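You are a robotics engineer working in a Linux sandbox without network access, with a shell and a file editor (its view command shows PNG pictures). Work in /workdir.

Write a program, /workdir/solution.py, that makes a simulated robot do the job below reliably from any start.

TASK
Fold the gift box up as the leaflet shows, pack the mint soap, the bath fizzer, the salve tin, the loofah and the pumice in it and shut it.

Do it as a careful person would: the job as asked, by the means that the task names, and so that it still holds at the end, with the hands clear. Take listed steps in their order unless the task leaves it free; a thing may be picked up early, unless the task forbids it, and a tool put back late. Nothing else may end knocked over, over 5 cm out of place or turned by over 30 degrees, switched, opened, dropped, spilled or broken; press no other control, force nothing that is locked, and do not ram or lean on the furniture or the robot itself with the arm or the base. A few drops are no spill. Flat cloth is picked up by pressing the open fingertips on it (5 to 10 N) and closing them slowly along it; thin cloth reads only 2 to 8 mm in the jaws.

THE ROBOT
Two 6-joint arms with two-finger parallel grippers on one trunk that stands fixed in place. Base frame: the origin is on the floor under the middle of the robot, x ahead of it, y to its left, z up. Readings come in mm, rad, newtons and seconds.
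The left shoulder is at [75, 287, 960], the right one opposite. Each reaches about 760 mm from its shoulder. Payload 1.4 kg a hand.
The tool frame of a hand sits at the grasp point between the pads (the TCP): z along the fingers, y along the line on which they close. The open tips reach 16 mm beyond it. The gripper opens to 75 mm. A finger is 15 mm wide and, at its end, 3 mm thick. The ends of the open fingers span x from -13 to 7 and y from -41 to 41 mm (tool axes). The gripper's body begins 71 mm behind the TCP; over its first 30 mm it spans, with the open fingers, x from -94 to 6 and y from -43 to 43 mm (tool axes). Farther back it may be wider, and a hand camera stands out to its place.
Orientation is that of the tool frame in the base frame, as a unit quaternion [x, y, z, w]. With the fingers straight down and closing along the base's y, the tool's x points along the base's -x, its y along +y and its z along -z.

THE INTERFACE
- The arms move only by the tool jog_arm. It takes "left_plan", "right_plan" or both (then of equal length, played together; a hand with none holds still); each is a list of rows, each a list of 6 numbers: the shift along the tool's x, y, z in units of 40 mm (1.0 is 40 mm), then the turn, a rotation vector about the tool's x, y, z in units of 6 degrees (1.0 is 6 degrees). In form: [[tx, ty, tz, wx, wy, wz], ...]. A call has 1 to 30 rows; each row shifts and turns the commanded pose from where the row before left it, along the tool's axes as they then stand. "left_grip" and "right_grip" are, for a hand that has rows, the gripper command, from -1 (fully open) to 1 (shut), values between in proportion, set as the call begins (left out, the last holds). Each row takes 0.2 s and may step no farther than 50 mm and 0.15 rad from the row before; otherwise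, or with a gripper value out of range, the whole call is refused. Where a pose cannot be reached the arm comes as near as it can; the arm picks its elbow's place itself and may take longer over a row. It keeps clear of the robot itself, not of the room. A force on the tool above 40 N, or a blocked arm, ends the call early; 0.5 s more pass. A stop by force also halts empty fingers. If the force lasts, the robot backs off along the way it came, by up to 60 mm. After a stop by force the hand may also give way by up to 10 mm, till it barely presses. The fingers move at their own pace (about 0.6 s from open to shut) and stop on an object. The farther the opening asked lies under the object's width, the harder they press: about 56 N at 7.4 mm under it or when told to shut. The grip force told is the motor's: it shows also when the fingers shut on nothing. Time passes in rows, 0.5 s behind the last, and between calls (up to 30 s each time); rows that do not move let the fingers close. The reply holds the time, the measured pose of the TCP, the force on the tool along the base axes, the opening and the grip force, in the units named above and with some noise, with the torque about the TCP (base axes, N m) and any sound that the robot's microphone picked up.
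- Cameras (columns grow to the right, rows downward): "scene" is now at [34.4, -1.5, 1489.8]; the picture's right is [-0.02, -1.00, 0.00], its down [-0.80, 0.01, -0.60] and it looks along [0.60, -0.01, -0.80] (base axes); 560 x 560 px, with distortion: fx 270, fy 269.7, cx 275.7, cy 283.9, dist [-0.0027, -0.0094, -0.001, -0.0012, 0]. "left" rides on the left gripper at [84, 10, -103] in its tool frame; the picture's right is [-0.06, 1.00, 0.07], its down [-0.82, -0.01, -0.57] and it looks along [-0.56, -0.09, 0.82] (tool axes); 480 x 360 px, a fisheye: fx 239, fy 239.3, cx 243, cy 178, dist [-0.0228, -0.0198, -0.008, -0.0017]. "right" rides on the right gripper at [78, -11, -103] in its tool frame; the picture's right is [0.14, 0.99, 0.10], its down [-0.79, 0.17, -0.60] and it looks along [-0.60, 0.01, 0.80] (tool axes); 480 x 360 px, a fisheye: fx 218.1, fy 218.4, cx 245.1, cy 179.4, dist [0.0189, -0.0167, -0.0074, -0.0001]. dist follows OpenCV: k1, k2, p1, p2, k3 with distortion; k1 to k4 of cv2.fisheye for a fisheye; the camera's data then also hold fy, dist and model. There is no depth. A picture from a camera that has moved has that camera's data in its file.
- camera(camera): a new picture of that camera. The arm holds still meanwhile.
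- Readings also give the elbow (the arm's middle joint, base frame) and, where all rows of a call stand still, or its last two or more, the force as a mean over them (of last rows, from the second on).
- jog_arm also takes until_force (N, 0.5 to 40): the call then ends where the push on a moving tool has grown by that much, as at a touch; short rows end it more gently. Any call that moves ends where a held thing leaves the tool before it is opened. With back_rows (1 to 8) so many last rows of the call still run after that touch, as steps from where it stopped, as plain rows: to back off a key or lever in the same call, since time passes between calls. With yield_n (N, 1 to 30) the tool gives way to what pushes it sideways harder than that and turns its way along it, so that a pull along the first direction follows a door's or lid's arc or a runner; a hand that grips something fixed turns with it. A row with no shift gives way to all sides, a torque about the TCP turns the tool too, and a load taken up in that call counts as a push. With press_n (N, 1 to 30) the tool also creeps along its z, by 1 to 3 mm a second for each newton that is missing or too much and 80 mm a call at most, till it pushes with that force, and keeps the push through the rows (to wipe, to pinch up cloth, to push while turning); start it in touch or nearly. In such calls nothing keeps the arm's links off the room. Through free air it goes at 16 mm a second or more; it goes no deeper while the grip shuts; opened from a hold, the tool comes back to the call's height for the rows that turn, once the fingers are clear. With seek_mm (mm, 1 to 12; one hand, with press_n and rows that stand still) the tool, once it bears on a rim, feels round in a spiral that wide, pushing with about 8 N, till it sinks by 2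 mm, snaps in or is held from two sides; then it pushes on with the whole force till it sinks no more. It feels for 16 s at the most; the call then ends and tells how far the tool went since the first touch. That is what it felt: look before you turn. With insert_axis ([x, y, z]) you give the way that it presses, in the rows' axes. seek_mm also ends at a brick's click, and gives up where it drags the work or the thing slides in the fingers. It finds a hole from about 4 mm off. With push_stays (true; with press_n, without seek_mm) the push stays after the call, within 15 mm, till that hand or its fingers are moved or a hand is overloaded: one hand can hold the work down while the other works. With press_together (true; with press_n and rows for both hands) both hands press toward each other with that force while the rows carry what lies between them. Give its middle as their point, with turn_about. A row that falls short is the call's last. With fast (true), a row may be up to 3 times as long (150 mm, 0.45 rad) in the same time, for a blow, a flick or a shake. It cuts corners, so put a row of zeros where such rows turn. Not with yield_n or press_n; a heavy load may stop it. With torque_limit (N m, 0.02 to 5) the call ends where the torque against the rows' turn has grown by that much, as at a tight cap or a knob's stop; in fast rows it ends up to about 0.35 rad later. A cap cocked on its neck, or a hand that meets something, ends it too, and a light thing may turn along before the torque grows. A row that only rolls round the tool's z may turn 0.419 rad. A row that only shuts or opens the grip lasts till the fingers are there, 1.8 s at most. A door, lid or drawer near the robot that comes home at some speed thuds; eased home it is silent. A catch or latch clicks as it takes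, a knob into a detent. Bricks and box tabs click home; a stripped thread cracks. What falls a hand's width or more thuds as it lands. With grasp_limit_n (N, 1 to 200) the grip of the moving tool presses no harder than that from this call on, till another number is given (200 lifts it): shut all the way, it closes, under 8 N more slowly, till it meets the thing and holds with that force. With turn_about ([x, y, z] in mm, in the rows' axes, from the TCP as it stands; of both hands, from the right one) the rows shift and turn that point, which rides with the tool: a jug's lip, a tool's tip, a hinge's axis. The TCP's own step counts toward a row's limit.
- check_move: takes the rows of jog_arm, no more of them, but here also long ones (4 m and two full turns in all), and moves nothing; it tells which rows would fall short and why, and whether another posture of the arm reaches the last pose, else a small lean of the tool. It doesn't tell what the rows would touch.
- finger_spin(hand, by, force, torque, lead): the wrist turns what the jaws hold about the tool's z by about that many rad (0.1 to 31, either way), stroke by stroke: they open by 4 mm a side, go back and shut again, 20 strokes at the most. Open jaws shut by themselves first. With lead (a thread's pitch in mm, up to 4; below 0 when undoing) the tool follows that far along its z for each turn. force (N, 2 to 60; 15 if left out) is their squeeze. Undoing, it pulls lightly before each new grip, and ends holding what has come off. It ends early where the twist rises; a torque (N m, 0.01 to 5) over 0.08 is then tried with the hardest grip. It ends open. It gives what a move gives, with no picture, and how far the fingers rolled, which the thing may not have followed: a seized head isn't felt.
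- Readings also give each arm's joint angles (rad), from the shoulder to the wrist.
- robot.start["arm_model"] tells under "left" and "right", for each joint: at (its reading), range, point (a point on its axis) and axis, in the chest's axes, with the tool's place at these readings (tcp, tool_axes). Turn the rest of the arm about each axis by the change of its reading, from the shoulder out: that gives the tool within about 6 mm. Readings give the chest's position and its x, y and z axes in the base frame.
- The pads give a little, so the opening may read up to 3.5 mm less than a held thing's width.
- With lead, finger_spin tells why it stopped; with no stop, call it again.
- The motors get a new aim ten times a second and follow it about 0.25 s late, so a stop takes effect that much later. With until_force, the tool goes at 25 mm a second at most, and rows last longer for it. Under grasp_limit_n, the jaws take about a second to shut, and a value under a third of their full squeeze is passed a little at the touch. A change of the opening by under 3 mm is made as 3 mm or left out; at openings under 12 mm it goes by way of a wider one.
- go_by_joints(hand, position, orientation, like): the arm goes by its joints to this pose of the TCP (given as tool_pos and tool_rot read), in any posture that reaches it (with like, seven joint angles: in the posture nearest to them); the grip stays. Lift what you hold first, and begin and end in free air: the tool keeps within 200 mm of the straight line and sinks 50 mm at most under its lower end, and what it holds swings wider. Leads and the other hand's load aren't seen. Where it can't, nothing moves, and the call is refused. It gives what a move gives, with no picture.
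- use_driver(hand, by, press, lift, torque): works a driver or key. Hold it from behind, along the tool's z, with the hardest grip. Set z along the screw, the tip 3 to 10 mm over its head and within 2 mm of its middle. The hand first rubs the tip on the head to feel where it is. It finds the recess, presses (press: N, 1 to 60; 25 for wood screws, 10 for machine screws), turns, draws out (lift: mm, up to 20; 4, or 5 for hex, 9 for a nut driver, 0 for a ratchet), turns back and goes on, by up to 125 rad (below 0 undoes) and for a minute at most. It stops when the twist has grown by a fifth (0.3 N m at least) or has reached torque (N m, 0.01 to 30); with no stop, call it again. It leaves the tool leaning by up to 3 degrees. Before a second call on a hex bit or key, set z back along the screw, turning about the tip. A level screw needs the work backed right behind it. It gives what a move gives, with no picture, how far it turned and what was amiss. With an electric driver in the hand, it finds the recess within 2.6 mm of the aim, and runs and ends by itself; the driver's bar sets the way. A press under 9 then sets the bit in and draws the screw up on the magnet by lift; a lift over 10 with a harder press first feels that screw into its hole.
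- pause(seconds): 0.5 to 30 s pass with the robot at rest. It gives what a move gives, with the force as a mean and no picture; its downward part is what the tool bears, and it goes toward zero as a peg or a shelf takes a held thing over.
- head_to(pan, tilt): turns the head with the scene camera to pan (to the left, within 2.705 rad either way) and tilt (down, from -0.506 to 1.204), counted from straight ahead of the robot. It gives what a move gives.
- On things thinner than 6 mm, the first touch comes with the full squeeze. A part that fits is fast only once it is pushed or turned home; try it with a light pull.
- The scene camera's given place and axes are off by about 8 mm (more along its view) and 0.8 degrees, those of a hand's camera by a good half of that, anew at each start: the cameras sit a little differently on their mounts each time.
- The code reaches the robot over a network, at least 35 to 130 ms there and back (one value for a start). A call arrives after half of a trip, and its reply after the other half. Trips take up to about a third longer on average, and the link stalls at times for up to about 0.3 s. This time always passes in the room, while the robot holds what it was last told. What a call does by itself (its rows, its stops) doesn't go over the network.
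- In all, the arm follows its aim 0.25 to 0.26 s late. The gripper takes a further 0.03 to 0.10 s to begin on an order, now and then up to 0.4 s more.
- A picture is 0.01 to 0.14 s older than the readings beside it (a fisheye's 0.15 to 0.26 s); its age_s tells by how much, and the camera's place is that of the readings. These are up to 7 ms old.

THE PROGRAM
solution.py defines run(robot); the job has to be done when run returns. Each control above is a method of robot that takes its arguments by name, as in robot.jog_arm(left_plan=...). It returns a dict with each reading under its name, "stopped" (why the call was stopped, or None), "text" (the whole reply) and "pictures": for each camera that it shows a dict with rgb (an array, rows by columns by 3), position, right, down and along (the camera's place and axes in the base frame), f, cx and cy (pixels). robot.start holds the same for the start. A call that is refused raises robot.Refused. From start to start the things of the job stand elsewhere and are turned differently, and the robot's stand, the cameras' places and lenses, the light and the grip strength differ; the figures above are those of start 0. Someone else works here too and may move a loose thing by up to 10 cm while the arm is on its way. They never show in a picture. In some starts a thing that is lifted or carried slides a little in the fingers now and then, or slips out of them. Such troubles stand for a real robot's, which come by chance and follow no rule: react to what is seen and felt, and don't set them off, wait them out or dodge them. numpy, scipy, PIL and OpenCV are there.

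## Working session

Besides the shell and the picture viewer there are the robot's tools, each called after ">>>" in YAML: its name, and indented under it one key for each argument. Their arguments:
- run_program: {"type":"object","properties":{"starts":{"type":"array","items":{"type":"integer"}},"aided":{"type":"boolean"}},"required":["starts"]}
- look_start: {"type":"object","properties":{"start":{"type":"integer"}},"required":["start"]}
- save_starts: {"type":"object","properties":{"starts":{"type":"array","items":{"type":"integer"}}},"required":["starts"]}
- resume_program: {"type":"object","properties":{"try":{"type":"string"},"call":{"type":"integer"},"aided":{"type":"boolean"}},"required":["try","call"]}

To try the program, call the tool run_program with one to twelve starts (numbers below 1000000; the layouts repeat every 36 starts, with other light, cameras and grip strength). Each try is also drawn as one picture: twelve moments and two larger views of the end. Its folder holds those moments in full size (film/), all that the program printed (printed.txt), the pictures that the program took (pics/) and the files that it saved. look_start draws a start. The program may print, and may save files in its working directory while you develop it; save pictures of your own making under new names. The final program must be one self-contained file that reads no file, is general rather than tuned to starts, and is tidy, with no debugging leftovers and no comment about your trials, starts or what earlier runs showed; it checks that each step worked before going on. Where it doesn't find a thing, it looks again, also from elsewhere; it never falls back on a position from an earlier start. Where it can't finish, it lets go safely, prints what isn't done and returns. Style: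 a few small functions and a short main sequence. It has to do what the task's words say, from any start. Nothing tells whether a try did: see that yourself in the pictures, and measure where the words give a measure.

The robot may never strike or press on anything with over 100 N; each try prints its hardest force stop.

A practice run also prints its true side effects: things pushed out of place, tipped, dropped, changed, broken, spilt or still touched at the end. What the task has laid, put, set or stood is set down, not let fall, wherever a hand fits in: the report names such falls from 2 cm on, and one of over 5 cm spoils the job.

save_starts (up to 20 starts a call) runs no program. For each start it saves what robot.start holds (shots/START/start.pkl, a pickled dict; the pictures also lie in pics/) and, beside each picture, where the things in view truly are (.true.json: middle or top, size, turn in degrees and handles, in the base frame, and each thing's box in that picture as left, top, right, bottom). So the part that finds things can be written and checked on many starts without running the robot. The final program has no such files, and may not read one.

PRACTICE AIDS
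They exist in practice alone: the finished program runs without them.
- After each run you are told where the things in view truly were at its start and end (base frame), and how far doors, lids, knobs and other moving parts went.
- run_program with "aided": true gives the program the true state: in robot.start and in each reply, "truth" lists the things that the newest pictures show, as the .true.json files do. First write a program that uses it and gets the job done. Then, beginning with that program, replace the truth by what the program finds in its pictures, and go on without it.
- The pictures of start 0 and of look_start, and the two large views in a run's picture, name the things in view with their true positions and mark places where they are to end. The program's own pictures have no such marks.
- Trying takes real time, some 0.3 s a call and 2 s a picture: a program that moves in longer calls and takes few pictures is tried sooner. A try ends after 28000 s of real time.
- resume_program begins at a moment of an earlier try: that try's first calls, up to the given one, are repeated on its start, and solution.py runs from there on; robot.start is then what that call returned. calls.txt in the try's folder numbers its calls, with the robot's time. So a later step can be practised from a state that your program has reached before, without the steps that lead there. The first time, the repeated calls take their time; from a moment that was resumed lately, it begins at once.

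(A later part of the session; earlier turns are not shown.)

>>> run_program:
  starts: [27]
  aided: true

```text
start 27: the program ran to its end; ended at 96 s after 67 calls; force stops 0; side effects: none; picture: runs/077_start27/film.png
truly, at the start (base frame, mm): gift box middle [368.0, 120.0, 733.0], turned -84.0 degrees; mint soap middle [384.0, -274.0, 752.0], turned 57.0 degrees; gift box inside top [370.0, 121.0, 735.0], turned -84.0 degrees; bath fizzer middle [412.0, -210.0, 752.0], turned -143.0 degrees; salve tin middle [305.0, -267.0, 752.0], turned -82.0 degrees; loofah middle [333.0, -169.0, 753.0]; pumice middle [378.0, -97.0, 753.0], turned 0.0 degrees; gift box front wall middle [267.0, 110.0, 733.0], turned to -0.0 degrees (shut 90.0, open 0.0); gift box wall top middle [240.0, 107.0, 733.0], turned to -0.0 degrees (shut 90.0, open 0.0); gift box inner wall middle [212.0, 104.0, 733.0], turned to -0.0 degrees (shut 90.0, open 0.0); treats board middle [362.0, -198.0, 736.0], turned 159.0 degrees; gift box right front ear middle [279.0, -11.0, 733.0], turned to -0.0 degrees (shut 90.0, open 0.0); gift box right side middle [381.0, 0.0, 733.0], turned to 0.0 degrees (shut 90.0, open 0.0); gift box left front ear middle [253.0, 230.0, 733.0], turned to -0.0 degrees (shut 90.0, open 0.0); gift box left side middle [355.0, 241.0, 733.0], turned to 0.0 degrees (shut 90.0, open 0.0); gift box back wall middle [469.0, 131.0, 733.0], turned to -0.0 degrees (shut 90.0, open 0.0)
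truly, at the end (base frame, mm): gift box middle [369.0, 112.0, 733.0], turned -84.0 degrees; mint soap middle [384.0, -274.0, 752.0], turned 57.0 degrees; gift box inside top [371.0, 113.0, 735.0], turned -84.0 degrees; bath fizzer middle [412.0, -210.0, 752.0], turned -143.0 degrees; salve tin middle [305.0, -267.0, 752.0], turned -82.0 degrees; loofah middle [333.0, -169.0, 753.0]; pumice middle [378.0, -97.0, 753.0], turned 0.0 degrees; gift box left side middle [358.0, 214.0, 757.0], turned to 75.3 degrees (shut 90.0, open 0.0); gift box left back ear middle [458.0, 226.0, 757.0], turned to 0.0 degrees (shut 90.0, open 0.0); gift box left front ear middle [256.0, 203.0, 757.0], turned to 0.0 degrees (shut 90.0, open 0.0); gift box back wall middle [470.0, 124.0, 733.0], turned to 0.0 degrees (shut 90.0, open 0.0); gift box front wall middle [269.0, 101.0, 733.0], turned to 0.0 degrees (shut 90.0, open 0.0); gift box wall top middle [241.0, 98.0, 733.0], turned to -0.0 degrees (shut 90.0, open 0.0); gift box inner wall middle [214.0, 95.0, 733.0], turned to -0.0 degrees (shut 90.0, open 0.0); gift box left lid wing middle [556.0, 245.0, 733.0], turned to 0.0 degrees (shut 90.0, open 0.0); gift box right side middle [383.0, -8.0, 733.0], turned to 0.0 degrees (shut 90.0, open 0.0)
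truly, parts that move: gift box front wall turns from 90 (shut) to 0 (open) degrees: -0 at the start, -0 to -0 on the way, 0 at the end; gift box wall top turns from 90 (shut) to 0 (open) degrees: -0 at the start, -0 to -0 on the way, -0 at the end; gift box inner wall turns from 90 (shut) to 0 (open) degrees: -0 at the start, -0 to -0 on the way, -0 at the end; gift box right front ear turns from 90 (shut) to 0 (open) degrees: -0 at the start, -0 to -0 on the way, -0 at the end; gift box right side turns from 90 (shut) to 0 (open) degrees: 0 at the start, 0 to 0 on the way, 0 at the end; gift box left front ear turns from 90 (shut) to 0 (open) degrees: -0 at the start, -0 to -0 on the way, 0 at the end; gift box left side turns from 90 (shut) to 0 (open) degrees: 0 at the start, 0 to 127.6 on the way, 75.3 at the end; gift box back wall turns from 90 (shut) to 0 (open) degrees: -0 at the start, -0 to -0 on the way, 0 at the end
```

```bash
cd /workdir && dev/L
```

```text
4 see scene #0 0.96 0.0s [362. 127.8 734.7 7.1] err [5 -8 -3] -1.1 
7 see left #1 0.98 0.1s [364.5 121.8 732.1 6.8] err [3 -2 -1] -0.8 
10 see left #2 0.96 0.0s [364.3 120.9 732.4 6.8] err [4 -1 -1] -0.8 
13 see left #3 0.99 0.0s [364.3 122. 732.3 6.7] err [3 -2 -1] -0.7 
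17 see right #4 0.96 0.0s [365.7 123.6 732.6 6.8] err [2 -4 -1] -0.8 
20 see right #5 0.98 0.1s [365.3 123.5 732.4 6.7] err [2 -4 -1] -0.7 
23 see right #6 0.96 0.0s [365.3 123.4 731.9 6.7] err [2 -4 0] -0.7 
== mark survey 25 t=40
25 DO lift_edge 0 left 1 left side @ [365 123 7]
 -> ls=15
38 DO lift_edge 15 left 1 left side @ [365 124 7]
 -> ls=27
51 DO bend_over 27 40 left 1 left side @ [368 115 8]
 held ls=128
 -> ls=75
ilt + 3 * (angle > 70)), crease_ways(name, 30, tilt), *later, front=front)
 ~~~~~~~^^^^^^^^^^^^^^^^^^^^^^^^^^^^^^^^^^^^^^^^^^^^^^^^^^^^^^^^^^^^^^^^^^^^^^^^^^^^^^^^^^^^^^^^^^^^^^^^^^^^^^^^^^
 File "solution.py", line 1250, in perform
 def perform(rig,ways,*a,**k): return _perform(rig,[told(w) for w in ways],*a,**k)
 ~~~~~~~~^^^^^^^^^^^^^^^^^^^^^^^^^^^^^^^^^^^^
 File "solution.py", line 902, in perform
 bring_box(rig, [ways, *later], front)
 ~~~~~~~~~^^^^^^^^^^^^^^^^^^^^^^^^^^^^
 File "solution.py", line 889, in bring_box
 raise Unfinished("there is no room to work on the box")
<run_path>.Unfinished: there is no room to work on the box
```

```bash
cd /workdir; wc -l dev/*.py; cat dev/kin.py dev/vis.py
```

```text
   99 dev/dbg.py
   16 dev/e1.py
   20 dev/feas.py
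  100 dev/find.py
  242 dev/job.py
  118 dev/kin.py
    7 dev/mk.py
   15 dev/mont.py
   17 dev/off.py
  151 dev/plan.py
  239 dev/rig.py
   14 dev/tops.py
  305 dev/vis.py
 1343 total
from functools import partial
from itertools import product

import cv2
import numpy as np
from scipy.optimize import least_squares
from scipy.spatial.transform import Rotation as Rot

SIDE = {"left": 1.0, "right": -1.0}
OTHER = {"left": "right", "right": "left"}
JOINT_RANGE = np.array([[-2.583, 3.019], [-1.536, 2.059], [0.035, 3.054],
                        [-1.536, 1.536], [0.035, 3.107], [-2.059, 2.059]])
UPPER_ARM, FOREARM, FOREARM_BEND = 264.0, np.hypot(245, 60), np.arctan2(60, 245)
HAND_PARTS = np.array([[84, 0, -104, 30], [30, 0, -135, 22], [-44, 0, -122, 36], [-44, 0, -166, 42], [-15, 0, -30, 24],
                       [-78, 28, -88, 20], [-78, -28, -88, 20], [-10, 28, -88, 20], [-10, -28, -88, 20]], float)
ARM_RADII = np.r_[65, 60, 50, 45, 45, 48, 45, HAND_PARTS[:, 3]]
SHOULDER = {hand: np.array([60, 300 * side, 960]) for hand, side in SIDE.items()}
WRIST = np.array([44.0, 0, 166.3])
STIFFNESS = np.array([80, 80, 80, 10, 10, 10]) * 1000.0
PLATE_FRONT, PLATE_TOP = 165.0, 900.0
DOWN = np.diag([-1.0, 1.0, -1.0])


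def vec(*values):
    return np.array(values, float)


def unit(v):
    return np.asarray(v, float) / np.linalg.norm(v)


def sin(degrees):
    return np.sin(np.radians(degrees))


def cos(degrees):
    return np.cos(np.radians(degrees))


def turn(axis, degrees):
    """Rotation matrix about a named axis or a vector."""
    axis = np.eye(3)["xyz".index(axis)] if isinstance(axis, str) else unit(axis)
    return cv2.Rodrigues(axis * np.radians(degrees))[0]


def joints_for(hand, p, R):
    """The six joint angles that put the tool at a pose (or at each of many), or stretch the arm toward it."""
    side = SIDE[hand]
    x, y, z = np.moveaxis(p - R @ WRIST - SHOULDER[hand], -1, 0)
    azimuth = np.arctan2(y, x)
    c, s = np.cos(azimuth)[..., None], np.sin(azimuth)[..., None]
    ahead, aside = c * R[..., 0, :] + s * R[..., 1, :], c * R[..., 1, :] - s * R[..., 0, :]
    pitch = np.arctan2(-R[..., 2, 2], ahead[..., 2])
    yaw, roll = np.arcsin(np.clip(aside[..., 2], -1, 1)), np.arctan2(aside[..., 0], aside[..., 1])
    out, up = np.hypot(x, y) - 20 - 74 * np.cos(pitch), z + 74 * np.sin(pitch)
    cosine = (out ** 2 + up ** 2 - UPPER_ARM ** 2 - FOREARM ** 2) / (2 * UPPER_ARM * FOREARM)
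    bend = np.arccos(np.clip(cosine, -1, 1))
    shoulder = np.arctan2(out, up) - np.arctan2(FOREARM * np.sin(bend), UPPER_ARM + FOREARM * np.cos(bend))
    elbow = bend + FOREARM_BEND - np.maximum(cosine - 1, 0)
    return np.stack([-side * azimuth, shoulder, elbow, pitch - shoulder - elbow + np.pi / 2,
                     np.pi / 2 + side * yaw, -side * roll], -1)


def hand_balls(p, R):
    return HAND_PARTS[:, :3] @ np.swapaxes(R, -1, -2) + p[..., None, :]


def margins(hand, p, R):
    """What is left at a pose to each joint's limit (degrees) and to the robot's own mounting plate (mm)."""
    q, parts = joints_for(hand, p, R), hand_balls(p, R)
    plate = np.maximum(parts[..., 0] - PLATE_FRONT, parts[..., 2] - PLATE_TOP) - HAND_PARTS[:, 3]
    return np.concatenate([np.degrees(q - JOINT_RANGE[:, 0]), np.degrees(JOINT_RANGE[:, 1] - q),
                           np.degrees(q[..., 2:3] - 0.5), plate], -1)


def slack(hand, p, R):
    return margins(hand, p, R).min(-1)


def arm_balls(hand, p, R):
    """The middles of balls that cover the forearm and the hand."""
    q = np.moveaxis(joints_for(hand, p, R), -1, 0)[..., None]
    fore, pitch, swing = q[1] + q[2] - FOREARM_BEND, q[1] + q[2] + q[3] - np.pi / 2, -SIDE[hand] * q[0]
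    along, motor = FOREARM * vec(0, 0.2, 0.4, 0.6, 0.8, 1, 1), vec(0, 0, 0, 0, 0, 0, 92)
    out = 20 + UPPER_ARM * np.sin(q[1]) + along * np.sin(fore) + motor * np.cos(pitch - 0.74)
    up = UPPER_ARM * np.cos(q[1]) + along * np.cos(fore) - motor * np.sin(pitch - 0.74)
    forearm = np.stack([out * np.cos(swing), out * np.sin(swing), up], -1) + SHOULDER[hand]
    return np.concatenate([forearm, hand_balls(p, R)], -2)


def gap(one, other):
    """The clearance between the balls of two arms."""
    apart = np.linalg.norm(one[..., None, :] - other[..., None, :, :], axis=-1)
    return (apart - ARM_RADII[:, None] - ARM_RADII).min((-1, -2))


def pose_for(hand, q):
    """The tool's pose at six joint angles."""
    side = SIDE[hand]
    fore = q[1] + q[2] - FOREARM_BEND
    pitch = q[1] + q[2] + q[3] - np.pi / 2
    wrist = vec(20 + UPPER_ARM * np.sin(q[1]) + FOREARM * np.sin(fore) + 74 * np.cos(pitch), 0,
                UPPER_ARM * np.cos(q[1]) + FOREARM * np.cos(fore) - 74 * np.sin(pitch))
    swing = Rot.from_euler("z", -side * q[0]).as_matrix()
    R = swing @ Rot.from_euler("YZX", [pitch, side * (q[4] - np.pi / 2), -side * q[5]]).as_matrix()
    R = R @ np.array([[0.0, 0, 1], [0, 1, 0], [-1, 0, 0]])
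    return SHOULDER[hand] + swing @ wrist + R @ WRIST, R


def jacobian(hand, q, point=vec(0, 0, 0)):
    p, R = pose_for(hand, q)
    columns = []
    for step in np.eye(6) * 1e-5:
        p1, R1 = pose_for(hand, q + step)
        columns.append(np.r_[p1 + R1 @ point - p - R @ point, Rot.from_matrix(R1 @ R.T).as_rotvec()] / 1e-5)
    return np.array(columns).T


CARD = 3.0
GLARE = 0.4
PLAY = [0.15, 0.12, 0.12, 0.3, 0.3, 0.3]


def mirrored(half):
    return list(half) + [(u, -v) for u, v in reversed(half)]


def box_panels():
    """name: (parent, a point of the hinge, its axis, outline), all on the flat blank.

    The box's frame has its origin on the table under the middle of the floor,
    u from the front wall to the lid, v to the left and w up.
    """
    panels = {
        "floor": (None, None, None, mirrored([(-76.5, 96.5), (76.5, 96.5)])),
        "front": ("floor", (-76.5, 0), (0, 1), mirrored([(-126, 98), (-76.5, 98)])),
        "top": ("front", (-126, 0), (0, 1), mirrored([(-132.5, 94.5), (-126, 94.5)])),
        "inner": ("top", (-132.5, 0), (0, 1), mirrored(
            [(-178.6, 35), (-181.8, 37), (-181.8, 69), (-178.6, 71), (-178.6, 91), (-132.5, 94.5)])),
        "back": ("floor", (76.5, 0), (0, -1), mirrored([(76.5, 97), (126, 97)])),
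        "lid": ("back", (126, 0), (0, -1), mirrored([(126, 91.5), (268.5, 91.5)])),
        "flap": ("lid", (268.5, 0), (0, -1), mirrored([(268.5, 87), (309, 75)])),
    }
    for name, s in SIDE.items():
        def on_side(points):
            return [(u, s * v) for u, v in points][::int(s)]
        panels[name + " side"] = ("floor", (0, 96.5 * s), (s, 0), on_side(
            [(-73.2, 96.5), (-73.2, 146), (73.2, 146), (73.2, 96.5)]))
        panels[name + " front ear"] = (name + " side", (-73.2, 0), (0, 1), on_side(
            [(-132, 100), (-132, 134), (-114, 144.3), (-73.2, 144.3), (-73.2, 100)]))
        panels[name + " back ear"] = (name + " side", (73.2, 0), (0, -1), on_side(
            [(73.2, 99.5), (73.2, 144), (110, 144), (128.2, 133), (128.2, 99.5)]))
        panels[name + " wing"] = ("lid", (0, 91.5 * s), (s, 0), on_side(
            [(131, 91.5), (134, 102), (142, 112), (156, 123), (177, 132.3), (246, 132.3), (262, 91.5)]))
    return panels


PANELS = box_panels()
FOLDS = list(PANELS)[1:]


def panel_frames(folds):
    """For each panel the (R, t) that takes flat points to their places at these fold angles."""
    frames = {"floor": (np.eye(3), np.zeros(3))}
    for name, (parent, point, axis, _) in PANELS.items():
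        if parent:
            R, t = frames[parent]
            hinge, own = vec(*point, CARD / 2), turn(vec(*axis, 0), folds.get(name, 0.0))
            frames[name] = (R @ own, R @ (hinge - own @ hinge) + t)
    return frames


def rim_samples(spacing=7.0):
    """Points along the panels' outlines: panel index, place and direction."""
    samples = []
    for index, (_, _, _, outline) in enumerate(PANELS.values()):
        for a, b in zip(outline, outline[1:] + outline[:1]):
            a, b = vec(*a, 0), vec(*b, 0)
            count = int(np.linalg.norm(b - a) / spacing)
            for k in range(count):
                samples.append((index, a + (b - a) * (k + 0.5) / count, unit(b - a)))
    return [np.array(column) for column in zip(*samples)]


RIM_PANEL, RIM_POINT, RIM_ALONG = rim_samples()


class View:
    """One picture with its lens; mount is the camera's given place on its hand, or else in the base frame."""

    def __init__(self, name, picture, tool=None):
        self.name, self.lens = name, picture
        self.rgb = picture["rgb"].astype(np.float32)
        R = Rot.from_matrix(np.array([picture[k] for k in ("right", "down", "along")]).T).as_matrix()
        self.mount = (R, vec(*picture["position"]))
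        if tool:
            self.mount = (tool[1].T @ R, tool[1].T @ (self.mount[1] - tool[0]))
            self.joints = joints_for(name, *tool)

    def pixels(self, X):
        """Pixels of points that are given in the camera's axes."""
        lens, d = self.lens, self.lens["dist"]
        if lens["model"] == "fisheye":
            radius = np.hypot(X[..., 0], X[..., 1]) + 1e-9
            angle = np.arctan2(radius, X[..., 2])
            t = np.minimum(angle, 1.25) ** 2
            scale = angle * (1 + t * (d[0] + t * (d[1] + t * (d[2] + t * d[3])))) / radius
            x, y = X[..., 0] * scale, X[..., 1] * scale
        else:
            depth = np.maximum(X[..., 2], 1.0)
            a, b = X[..., 0] / depth, X[..., 1] / depth
            r = np.minimum(a * a + b * b, 3.0)
            scale = 1 + r * (d[0] + r * (d[1] + r * d[4]))
            x = a * scale + 2 * d[2] * a * b + d[3] * (r + 2 * a * a)
            y = b * scale + d[2] * (r + 2 * b * b) + 2 * d[3] * a * b
        return np.stack([lens["f"] * x + lens["cx"], lens["fy"] * y + lens["cy"]], -1)


def sample(image, pixels):
    flat = pixels.reshape(len(pixels), -1, 2).astype(np.float32)
    values = cv2.remap(image, flat[..., 0], flat[..., 1], cv2.INTER_LINEAR)
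    return values.reshape(pixels.shape[:-1] + image.shape[2:])


def placed(folds, panel, points):
    frames = list(panel_frames(folds).values())
    R, t = np.array([f[0] for f in frames]), np.array([f[1] for f in frames])
    return np.einsum("nij,nj->ni", R[panel], points) + t[panel]


def silhouette(view, R, t, folds):
    """The rim points on the box's outline in a picture, where R and t take box points to the camera."""
    height, width = view.rgb.shape[:2]
    mask = np.zeros((2 * height, 2 * width), np.uint8)
    for (_, _, _, outline), (Rp, tp) in zip(PANELS.values(), panel_frames(folds).values()):
        ring = np.array([np.linspace(vec(*a, CARD / 2), vec(*b, CARD / 2), 8)
                         for a, b in zip(outline, outline[1:] + outline[:1])]).reshape(-1, 3)
        cv2.fillPoly(mask, [np.round(2 * view.pixels((ring @ Rp.T + tp) @ R.T + t)).astype(np.int32)], 255)

    def shown(points):
        return view.pixels(placed(folds, RIM_PANEL, points) @ R.T + t)

    low, high = shown(RIM_POINT), shown(RIM_POINT + vec(0, 0, CARD))
    along = shown(RIM_POINT + RIM_ALONG) - low
    length = np.linalg.norm(along, axis=1, keepdims=True) + 1e-9
    normal = along[:, ::-1] * vec(1, -1) / length
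    middle, steps = (low + high) / 2, vec(1.5, 3, 5)[:, None]
    ahead, behind = (sample(mask, 2 * (middle[:, None] + s * steps * normal[:, None])) > 127 for s in (1, -1))
    normal *= np.where(ahead.all(1), -1, 1)[:, None]
    keep = (ahead.all(1) & ~behind.any(1)) | (behind.all(1) & ~ahead.any(1))
    keep &= (length[:, 0] > 0.12) & (middle > 4).all(1) & (middle < vec(width - 5, height - 5)).all(1)
    points = RIM_POINT + vec(0, 0, CARD) * (((high - low) * normal).sum(1) > 0)[:, None]
    return RIM_PANEL[keep], points[keep], normal[keep]


def edge_offsets(view, pixels, normal, reach):
    """How far along each normal the card's edge lies in the picture, and how clear it is."""
    steps = np.arange(-reach - 3, reach + 3.01, 0.5)
    across = normal[:, ::-1] * vec(1, -1)
    line = pixels[:, None] + steps[:, None] * normal[:, None]
    colours = np.mean([sample(view.rgb, line + k * across[:, None]) for k in (-1.5, -0.5, 0.5, 1.5)], 0)
    pink = colours[..., 2] - 0.4 * colours[..., 1]
    total = np.cumsum(pink, 1)
    step = (2 * total[:, 5:-7] - total[:, 2:-10] - total[:, 9:-3] + pink[:, 6:-6]) / 3
    red = colours[..., 0]
    level = np.percentile(red[:, :4], 75)
    lit = (red[:, :-12] > 0.4 * level) & (red[:, 12:] > 0.22 * level) & (red[:, 6:-6] > 0.2 * level)
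    score = step / (colours[:, :-12, 2] + 25) * lit
    best = np.argmax(score * (1 - 0.4 * (steps[6:-6] / reach) ** 2), 1)
    inner = np.clip(best, 1, score.shape[1] - 2)
    a, b, c = (step[np.arange(len(best)), inner + k] for k in (-1, 0, 1))
    fraction = np.clip(0.5 * (a - c) / np.minimum(a - 2 * b + c, -1e-6), -1, 1)
    clear = np.clip((score[np.arange(len(best)), inner] - 0.02) / 0.04, 0, 1) * (best == inner)
    return steps[6:-6][inner] + 0.5 * fraction, clear, lit[:, lit.shape[1] // 2]


def fit_outline(view, model, start, reaches):
    """Fit model(z) -> (R, t, folds) to the box's outline, where z is standard normal beforehand.

    Gives z, what the picture tells about it (an information matrix) and the share of the outline that was met.
    """
    z = start.copy()
    for reach in reaches:
        panel, points, normal = silhouette(view, *model(z))
        if len(points) < 12:
            return z, None, 0.0

        def shown(values):
            R, t, folds = model(values)
            return view.pixels(placed(folds, panel, points) @ R.T + t) + GLARE * normal

        pixels = shown(z)
        offsets, clear, lit = edge_offsets(view, pixels, normal, reach)
        J = np.array([((shown(z + d) - pixels) * normal).sum(1) / 0.01 for d in 0.01 * np.eye(len(z))]).T
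        change = np.zeros(len(z))
        for scale in reach * vec(1.5, 0.9, 0.6, 0.45, 0.3, 0.3):
            weight = clear / (1 + ((offsets - J @ change) / scale) ** 2) ** 2 / (0.3 * reach) ** 2
            information = J.T @ (J * weight[:, None])
            change = np.linalg.solve(information + np.eye(len(z)), J.T @ (weight * offsets) - z)
        z = z + change
    met = (clear > 0.3) & (np.abs(offsets - J @ change) < 1.2)
    view.debug = (pixels, normal, offsets, clear, panel, points)
    return z, information, met.sum() / max(lit.sum(), 0.6 * len(met), 12)


def nudged(R, t, x):
    """A frame shifted by x[:3] (mm) and turned by x[3:6] (degrees) in its own axes."""
    return R @ Rot.from_rotvec(np.radians(x[3:6])).as_matrix(), t + R @ x[:3]


def fingertip(view, guess):
    """The pixel of the point of the dark finger near a guess, or None against a dark ground."""
    grid = np.stack(np.meshgrid(np.arange(-26, 26, 0.25), np.arange(-26, 30, 0.25)), -1) + guess
    red = sample(view.rgb[..., 0], grid)
    bright, dark = np.percentile(red[:100], 30), np.percentile(red, 4)
    if bright < 2.5 * dark + 20:
        return None
    _, labels, stats, _ = cv2.connectedComponentsWithStats((red < (bright + dark) / 2).astype(np.uint8))
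    finger = 1 + np.argmax(stats[1:, 4])
    top = stats[finger, 1]
    if top == 0 or top + stats[finger, 3] < len(red):
        return None
    columns = np.nonzero(labels[top:top + 8] == finger)[1]
    return vec(grid[0, columns, 0].mean(), grid[top, 0, 1])


class Belief:
    """A Kalman filter over the box's place and folds and the errors of the arms and cameras."""

    def __init__(self):
        spreads = {"box": [15, 15, 8, 3], "scene mount": [5, 5, 12, 0.7, 0.7, 0.7]}
        for hand in SIDE:
            spreads[hand + " joints"] = [1, 1, 1, 2.2, 2.2, 3.2]
            spreads[hand + " play"] = PLAY
            spreads[hand + " foot"] = [6, 6, 2]
            spreads[hand + " mount"] = [2.6, 2.6, 7, 0.4, 0.4, 0.4]
        spreads.update({name: [0.0] for name in FOLDS})
        ends = np.cumsum([len(s) for s in spreads.values()])
        self.at = {name: np.arange(end - len(s), end) for (name, s), end in zip(spreads.items(), ends)}
        self.mean = np.zeros(ends[-1])
        self.cov = np.diag(np.concatenate(list(spreads.values())) ** 2.0)

    def get(self, name, x=None):
        return (self.mean if x is None else x)[self.at[name]]

    def reset(self, name, value, spread):
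        at = self.at[name]
        self.mean[at], self.cov[at], self.cov[:, at] = value, 0, 0
        self.cov[at, at] = np.square(spread)

    def loosen(self, name, spread):
        self.cov[self.at[name], self.at[name]] += np.square(spread)

    def folds(self, x=None):
        return {name: self.get(name, x)[0] for name in FOLDS}

    def box(self, x=None):
        place = self.get("box", x)
        return turn("z", place[3]), place[:3]

    def joint_error(self, hand, x=None):
        return np.radians(self.get(hand + " joints", x) + self.get(hand + " play", x))

    def tool(self, hand, q, x=None):
        """Where the tool truly is at these joint readings."""
        p, R = pose_for(hand, q + self.joint_error(hand, x))
        return p + self.get(hand + " foot", x), R

    def camera(self, view, x=None):
        """Where the camera truly was for a picture."""
        R, p = nudged(*view.mount, self.get(view.name + " mount", x))
        if view.name not in SIDE:
            return R, p
        tool_p, tool_R = self.tool(view.name, view.joints, x)
        return tool_R @ R, tool_p + tool_R @ p

    def observe(self, predict, seen, noise):
        """Take in a measurement that predict(x) foretells, unless it is far off."""
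        expected = predict(self.mean)
        H = np.array([(predict(self.mean + d) - expected) / 1e-3 for d in 1e-3 * np.eye(len(self.mean))]).T
        inverse = np.linalg.inv(H @ self.cov @ H.T + noise ** 2 * np.eye(len(H)))
        if (seen - expected) @ inverse @ (seen - expected) > 25:
            return False
        gain = self.cov @ H.T @ inverse
        self.mean, self.cov = self.mean + gain @ (seen - expected), self.cov - gain @ H @ self.cov
        return True

    def see_fingers(self, view, opening):
        """Place the hand's camera by the two fingertips in its picture."""
        tips = np.array([[6.0, s * (opening / 2 + 1.6), 16.0] for s in (-1, 1)])

        def predict(x):
            R, p = nudged(*view.mount, self.get(view.name + " mount", x))
            return view.pixels((tips - p) @ R).ravel()

        found = [fingertip(view, guess) for guess in predict(self.mean).reshape(2, 2)]
        return all(tip is not None for tip in found) and self.observe(predict, np.ravel(found), 0.8)

    def see_box(self, view, enough=0.5):
        """Match the box to a picture; tells the share of its outline that was met."""
        used = np.concatenate([at for name, at in self.at.items()
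                               if name == "box" or name in FOLDS or name.startswith(view.name)])
        sizes, axes = np.linalg.eigh(self.cov[np.ix_(used, used)])
        basis = self.cov[:, used] @ axes[:, sizes > 1e-5] / np.sqrt(sizes[sizes > 1e-5])

        def model(z):
            x = self.mean + basis @ z
            (camera_R, camera_p), (box_R, box_p) = self.camera(view, x), self.box(x)
            return camera_R.T @ box_R, camera_R.T @ (box_p - camera_p), self.folds(x)

        count = basis.shape[1]
        starts = [np.zeros(count)] * 2 + list(np.random.default_rng(0).normal(size=(8, count)))
        best = (None, None, 0.0)
        for k, start in enumerate(starts):
            fit = fit_outline(view, model, start, (20, 13, 8, 5, 3, 3) if k else (8, 5, 3, 3))
            best = fit if fit[2] > best[2] + 0.01 else best
            if best[2] > 0.95 - 0.03 * k:
                break
        z, information, share = best
        if share >= enough:
            gained = np.eye(count) - np.linalg.inv(information + np.eye(count))
            self.mean, self.cov = self.mean + basis @ z, self.cov - basis @ gained @ basis.T
        return share
```

```bash
cd /workdir; cat dev/find.py dev/rig.py
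```

```text
CELL = 4.0
MAP = np.stack(np.meshgrid(np.arange(100, 920, CELL), np.arange(-560, 800, CELL), indexing="ij"), -1)
BOARD = np.array(mirrored([(-120, 85), (120, 85)]), float)


def from_above(belief, view, places, height):
    """A picture's colours at (x, y) places of a level plane."""
    R, p = belief.camera(view)
    return sample(view.rgb, view.pixels((np.insert(places, 2, height, -1) - p) @ R))


def slopes(image, blur=1.0):
    smooth = cv2.GaussianBlur(image.astype(np.float32), (0, 0), blur)
    return np.array(np.gradient(smooth, axis=(0, 1)))


def drawn(outlines, shape, middle, heading):
    """A mask of outlines (mm) that are turned by a heading and laid about a cell."""
    mask = np.zeros(shape, np.uint8)
    for outline in outlines:
        cells = outline @ turn("z", heading)[:2, :2].T / CELL + middle
        cv2.fillPoly(mask, [np.round(16 * cells[:, ::-1]).astype(np.int32)], 1, shift=4)
    return mask


def best_match(image, outlines, headings):
    """The x, y and heading at which outlines best enclose something bright on the map, and how well (up to 1)."""
    seen = slopes(image)
    seen /= np.linalg.norm(seen, axis=0) + 0.01 * (image.mean() + 25)
    best = (None, -1.0)
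    for heading in headings:
        shape = slopes(drawn(outlines, (181, 181), 90, heading))
        score = sum(cv2.filter2D(a, -1, b, borderType=cv2.BORDER_CONSTANT) for a, b in zip(seen, shape))
        score /= np.linalg.norm(shape, axis=0).sum()
        cell = np.unravel_index(score.argmax(), score.shape)
        if score[cell] > best[1]:
            best = (vec(*MAP[cell], heading), score[cell])
    return best


def box_outlines(belief, view):
    """What the box's panels hide of the table from a camera, in the box's frame."""
    box_R, box_p = belief.box()
    eye = box_R.T @ (belief.camera(view)[1] - box_p)
    outlines = []
    for (_, _, _, outline), (R, t) in zip(PANELS.values(), panel_frames(belief.folds()).values()):
        rays = np.insert(vec(*outline), 2, CARD, 1) @ R.T + t - eye
        outlines.append((eye - rays * eye[2] / rays[:, 2:])[:, :2])
    return outlines


def find_box(belief, view, headings):
    """Search a scene picture for the box, wherever it lies; tells the share of its outline that was met."""
    height = belief.get("box")[2]
    colours = from_above(belief, view, MAP, height)
    (x, y, heading), _ = best_match(colours[..., 2] - 0.4 * colours[..., 1], box_outlines(belief, view), headings)
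    belief.mean[belief.at["box"]] = x, y, height, heading
    belief.loosen("box", (10, 10, 0, 2))
    return belief.see_box(view)


class Table:
    """What a scene picture tells of the room round the box: the table's top, the things on it and the treats' board."""

    def __init__(self, belief, view):
        x, y, height, heading = belief.get("box")
        colours = from_above(belief, view, MAP, height)
        self.board, _ = best_match(255 - colours[..., 0], [BOARD], range(0, 180, 3))
        box = self.mask(box_outlines(belief, view), (x, y, heading))
        sharp = np.linalg.norm(slopes(np.log(colours + 30), 0.8), axis=0).max(-1) > 0.035
        rims = cv2.dilate((sharp & (cv2.dilate(box, disc(4)) == 0)).astype(np.uint8), disc(2))
        _, regions = cv2.connectedComponents(cv2.erode(1 - rims, disc(3)), connectivity=4)
        free = cv2.dilate((regions == np.median(regions[box > 0])).astype(np.uint8), disc(6))
        free &= 1 - self.mask([BOARD], self.board)
        top = cv2.fillConvexPoly(0 * free, cv2.convexHull(cv2.findNonZero(free)), 1)
        air = (top == 0) & (MAP[..., 0] < 330) & (self.mask([BOARD], self.board) == 0)
        self.inside, self.clear = (CELL * cv2.distanceTransform(a, cv2.DIST_L2, 5) for a in (top, free | air))

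    @staticmethod
    def mask(outlines, place):
        return drawn(outlines, MAP.shape[:2], (vec(*place[:2]) - MAP[0, 0]) / CELL, place[2])

    @staticmethod
    def least(image, points, stations):
        """The lowest value of a map under points of the box, for each station (x, y, heading) of the box."""
        R, p = station_frames(stations, 0)
        cells = np.round(((points @ np.swapaxes(R, 1, 2) + p[:, None])[..., :2] - MAP[0, 0]) / CELL).astype(int)
        cells = np.clip(cells, 0, np.array(image.shape) - 1)
        return image[cells[..., 0], cells[..., 1]].min(1)


def disc(radius):
    return cv2.getStructuringElement(cv2.MORPH_ELLIPSE, (2 * radius + 1, 2 * radius + 1))


def station_frames(stations, height):
    R = Rot.from_rotvec(np.radians(stations[:, 2:]) * vec(0, 0, 1)).as_matrix()
    return R, np.insert(stations[:, :2], 2, height, 1)


TIP = vec(0, 0, 16)
OPEN, SHUT = 75.0, 0.0


def hand_turn(yaw=0.0, ahead=0.0, aside=0.0):
    """A tool orientation: fingers down, then leant ahead and to the left, then turned about the vertical."""
    return turn("z", yaw) @ turn("x", aside) @ turn("y", -ahead) @ DOWN


class Aim:
    """Where a point of the tool is to be, how the tool is turned there and the force it is to push with."""

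    def __init__(self, place, R, force=(0, 0, 0), point=TIP):
        self.place, self.R, self.force, self.point = vec(*place), R, vec(*force), vec(*point)

    def within(self, R, p):
        return Aim(R @ self.place + p, R @ self.R, R @ self.force, self.point)

    def pose(self, R, p):
        """The tool's pose for this aim in a frame, or in each of many."""
        return R @ (self.place - self.R @ self.point) + p, R @ self.R

    def shifted(self, *shift):
        return Aim(self.place + shift, self.R, self.force, self.point)

    def toward(self, other, share):
        place = self.place + self.R @ (other.point - self.point)
        swing = Rot.from_rotvec(share * Rot.from_matrix(other.R @ self.R.T).as_rotvec()).as_matrix()
        return Aim(place + share * (other.place - place), swing @ self.R,
                   self.force + share * (other.force - self.force), other.point)


class Stopped(Exception):
    """A motion could not be carried through."""


class Unfinished(Exception):
    """The job cannot go on."""


class Rig:
    """The robot, moved by true places and forces."""

    def __init__(self, robot):
        self.robot, self.reading, self.belief = robot, robot.start, Belief()
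        self.command, self.aim = {}, {}
        self.trim = {hand: np.zeros(6) for hand in SIDE}
        self.heard, self.table = "", None
        for hand in SIDE:
            self.take_over(hand)

    def read_pose(self, hand):
        return vec(*self.reading[hand + "_tool_pos"]), Rot.from_quat(self.reading[hand + "_tool_rot"]).as_matrix()

    def joints(self, hand):
        return joints_for(hand, *self.read_pose(hand))

    def opening(self, hand):
        return self.reading[hand + "_gripper_width"]

    def take_over(self, hand):
        """Go on from where the arm stands."""
        push = -vec(*self.reading[hand + "_ft_force"])
        loaded = np.linalg.norm(push) > 6
        self.command[hand] = self.felt_command(hand) if loaded else self.read_pose(hand)
        self.aim[hand] = Aim(*self.belief.tool(hand, self.joints(hand)), push * loaded, (0, 0, 0))

    def felt_command(self, hand):
        """The pose that the motors are pulling toward, going by their torques."""
        q, load = self.joints(hand), np.r_[self.reading[hand + "_ft_force"], 1000 * vec(*self.reading[hand + "_wrist_torque"])]
        return pose_for(hand, q - jacobian(hand, q).T @ load / STIFFNESS)

    def where(self, hand, point=None):
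        """The true place of a point of the tool in the box's frame."""
        (p, R), (box_R, box_p) = self.belief.tool(hand, self.joints(hand)), self.belief.box()
        return box_R.T @ (p + R @ (self.aim[hand].point if point is None else vec(*point)) - box_p)

    def joints_at(self, hand, aim):
        p = aim.place - aim.R @ aim.point - self.belief.get(hand + " foot")
        return joints_for(hand, p, aim.R) - self.belief.joint_error(hand)

    def eased(self, hand, aim):
        """The aim with its orientation changed as little as the arm needs to get there."""
        def turned(x):
            return cv2.Rodrigues(x)[0] @ aim.R

        def faults(x):
            q = self.joints_at(hand, Aim(aim.place, turned(x), point=aim.point))
            left = np.r_[margins(hand, aim.place - turned(x) @ aim.point, turned(x)), 118 - abs(np.degrees(q[5]))]
            return np.r_[x * vec(3, 3, 2), np.minimum(left - 7, 0)]

        if not faults(np.zeros(3)).any():
            return aim
        return Aim(aim.place, turned(least_squares(faults, np.zeros(3), x_scale=0.2, max_nfev=60).x), aim.force, aim.point)

    def command_for(self, hand, aim):
        """The pose to command so that the soft arm, held at the aim, pushes with its force."""
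        q = self.joints_at(hand, aim)
        if aim.force.any():
            q = q + jacobian(hand, q, aim.point)[:3].T @ aim.force / STIFFNESS
        return pose_for(hand, np.clip(q + self.trim[hand], JOINT_RANGE[:, 0] + 0.03, JOINT_RANGE[:, 1] - 0.03))

    def row_to(self, hand, aim):
        (p, R), (to_p, to_R) = self.command[hand], self.command_for(hand, aim)
        shift, swing = R.T @ (to_p - p), Rot.from_matrix(R.T @ to_R).as_rotvec()
        shift, swing = shift / max(1, np.linalg.norm(shift) / 48), swing / max(1, np.linalg.norm(swing) / 0.148)
        self.command[hand] = (p + R @ shift, R @ Rot.from_rotvec(swing).as_matrix())
        return np.r_[shift / 40, np.degrees(swing) / 6].tolist()

    def row_count(self, hand, aim, speed):
        (p, R), (to_p, to_R) = self.command[hand], self.command_for(hand, aim)
        return max(np.linalg.norm(to_p - p) / (0.2 * speed), Rot.from_matrix(R.T @ to_R).magnitude() / 0.12)

    def move(self, paths, speed=150, grip=None, frame=None, **options):
        """Lead the hands through their aims (in the box's frame), in step; tells whether nothing stopped them."""
        frame = frame or self.belief.box()
        plans = {hand: [] for hand in paths}
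        for aims in zip(*paths.values()):
            goals = {hand: self.eased(hand, aim.within(*frame)) for hand, aim in zip(paths, aims)}
            count = int(max(self.row_count(hand, goal, speed) for hand, goal in goals.items())) + 1
            for hand, goal in goals.items():
                plans[hand] += [self.row_to(hand, self.aim[hand].toward(goal, (k + 1) / count)) for k in range(count)]
                self.aim[hand] = goal
        for hand, opening in (grip or {}).items():
            options[hand + "_grip"] = float(np.clip(1 - 2 * opening / OPEN, -1, 1))
        for first in range(0, len(next(iter(plans.values()))), 30):
            part = {hand + "_plan": rows[first:first + 30] for hand, rows in plans.items()}
            if not self.note(self.robot.jog_arm(**part, **options)):
                return False
        return True

    def note(self, reading):
        """Take in a reply; tells whether the robot still holds the poses that it was sent to."""
        self.reading = reading
        self.heard += str(reading.get("heard", ""))
        lost = [hand for hand in SIDE
                if reading["stopped"] or hand + " hand out of reach" in reading["text"] or self.gave_up_push(hand)]
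        for hand in lost:
            self.take_over(hand)
        if reading["stopped"]:
            raise Stopped(reading["stopped"])
        return not lost

    def gave_up_push(self, hand):
        asked, felt = np.linalg.norm(self.aim[hand].force), np.linalg.norm(self.reading[hand + "_ft_force"])
        return asked > 15 and felt < 5 and np.linalg.norm(self.read_pose(hand)[0] - self.command[hand][0]) > 25

    def go(self, hand, *aims, grip=None, **options):
        return self.move({hand: aims}, grip=None if grip is None else {hand: grip}, **options)

    def travel(self, hand, aim, frame=None, **options):
        """Go to an aim through free air, turning the wrist the way that its joints allow."""
        start, goal = self.aim[hand], self.eased(hand, aim.within(*(frame or self.belief.box())))
        q, to_q = (joints_for(hand, a.place - a.R @ a.point, a.R) for a in (start, goal))
        shares = np.linspace(0, 1, int(np.abs(to_q - q).max() / 0.5) + 2)[1:-1]
        way = [Aim(start.toward(goal, k).place, pose_for(hand, q + k * (to_q - q))[1], point=goal.point) for k in shares]
        return self.go(hand, *way, goal, frame=BASE, **options)

    def park(self, hand):
        if np.linalg.norm(self.aim[hand].place - PARK[hand].place) > 5:
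            self.travel(hand, PARK[hand], BASE, speed=220)

    def stay(self, hand, **options):
        return self.go(hand, self.aim[hand], frame=BASE, **options)

    def pause(self, seconds):
        self.note(self.robot.pause(seconds=seconds))

    def grip(self, hand, opening, limit=200):
        """Set the fingers and wait for them."""
        order = {hand + "_plan": [[0.0] * 6], hand + "_grip": float(np.clip(1 - 2 * opening / OPEN, -1, 1))}
        self.note(self.robot.jog_arm(**order, grasp_limit_n=limit))

    def check(self, hand, least, most):
        """Make sure that the fingers hold something of such a width."""
        if not least <= self.opening(hand) <= most:
            raise Stopped("the fingers missed")

    def resync(self, hand):
        """In free air: make sure that the robot's commanded pose is the one on record."""
        p, R = self.command[hand]
        try:
            self.note(self.robot.go_by_joints(hand=hand, position=p.tolist(), like=self.reading[hand + "_joint angles"],
                                              orientation=Rot.from_matrix(R).as_quat().tolist()))
        except self.robot.Refused:
            pass

    def settle(self, hand, within=1.5, keep=False):
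        """Work off what friction and loads leave between a hand and its aim; with keep, later moves allow for it too."""
        for _ in range(5):
            goal, q = self.joints_at(hand, self.aim[hand]), self.joints(hand)
            if np.linalg.norm(pose_for(hand, goal)[0] - pose_for(hand, q)[0]) < within:
                break
            self.trim[hand] = np.clip(self.trim[hand] + 0.8 * (goal - q), -0.1, 0.1)
            self.stay(hand)
        self.trim[hand] *= keep

    def picture(self, camera):
        self.pause(0.5)
        picture = self.robot.camera(camera=camera)["pictures"][camera]
        if camera not in SIDE:
            return View(camera, picture)
        self.belief.reset(camera + " play", 0, PLAY)
        return View(camera, picture, self.read_pose(camera))

    def look(self, camera, enough=0.5):
        """Bring the belief up to date with a new picture; tells whether the box was recognised in it."""
        view = self.picture(camera)
        if camera in SIDE and self.opening(camera) > 70:
            self.belief.see_fingers(view, self.opening(camera))
        return self.belief.see_box(view, enough) >= enough

    def approach(self, hand, aim, opening=OPEN):
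        """Come to where a motion begins and see from there how the box lies now."""
        self.travel(hand, aim, grip=opening, speed=220, grasp_limit_n=200)
        self.resync(hand)
        self.review(hand, 2)

    def review(self, hand, shift=8, folds=None):
        """Look how the box lies, which may have shifted; folds gives the likely (angle, spread) of those worked on."""
        self.belief.loosen("box", vec(1, 1, 0, 0.3) * shift)
        for name, (angle, spread) in (folds or {}).items():
            self.belief.reset(name, angle, spread)
        self.look(hand)

    def let_go(self):
        """Open the fingers a little and draw the hands back and up."""
        for hand in SIDE:
            aim = self.aim[hand]
            self.trim[hand] *= 0
            if np.linalg.norm(aim.place - PARK[hand].place) > 60:
                self.grip(hand, self.opening(hand) + 20)
                self.go(hand, Aim(aim.place, aim.R, point=aim.point).shifted(*(vec(0, 0, 60) - 40 * aim.R[:, 2])), frame=BASE)


BASE = (np.eye(3), np.zeros(3))
PARK = {"left": Aim((250, 560, 940), DOWN), "right": Aim((280, -480, 940), DOWN)}
```

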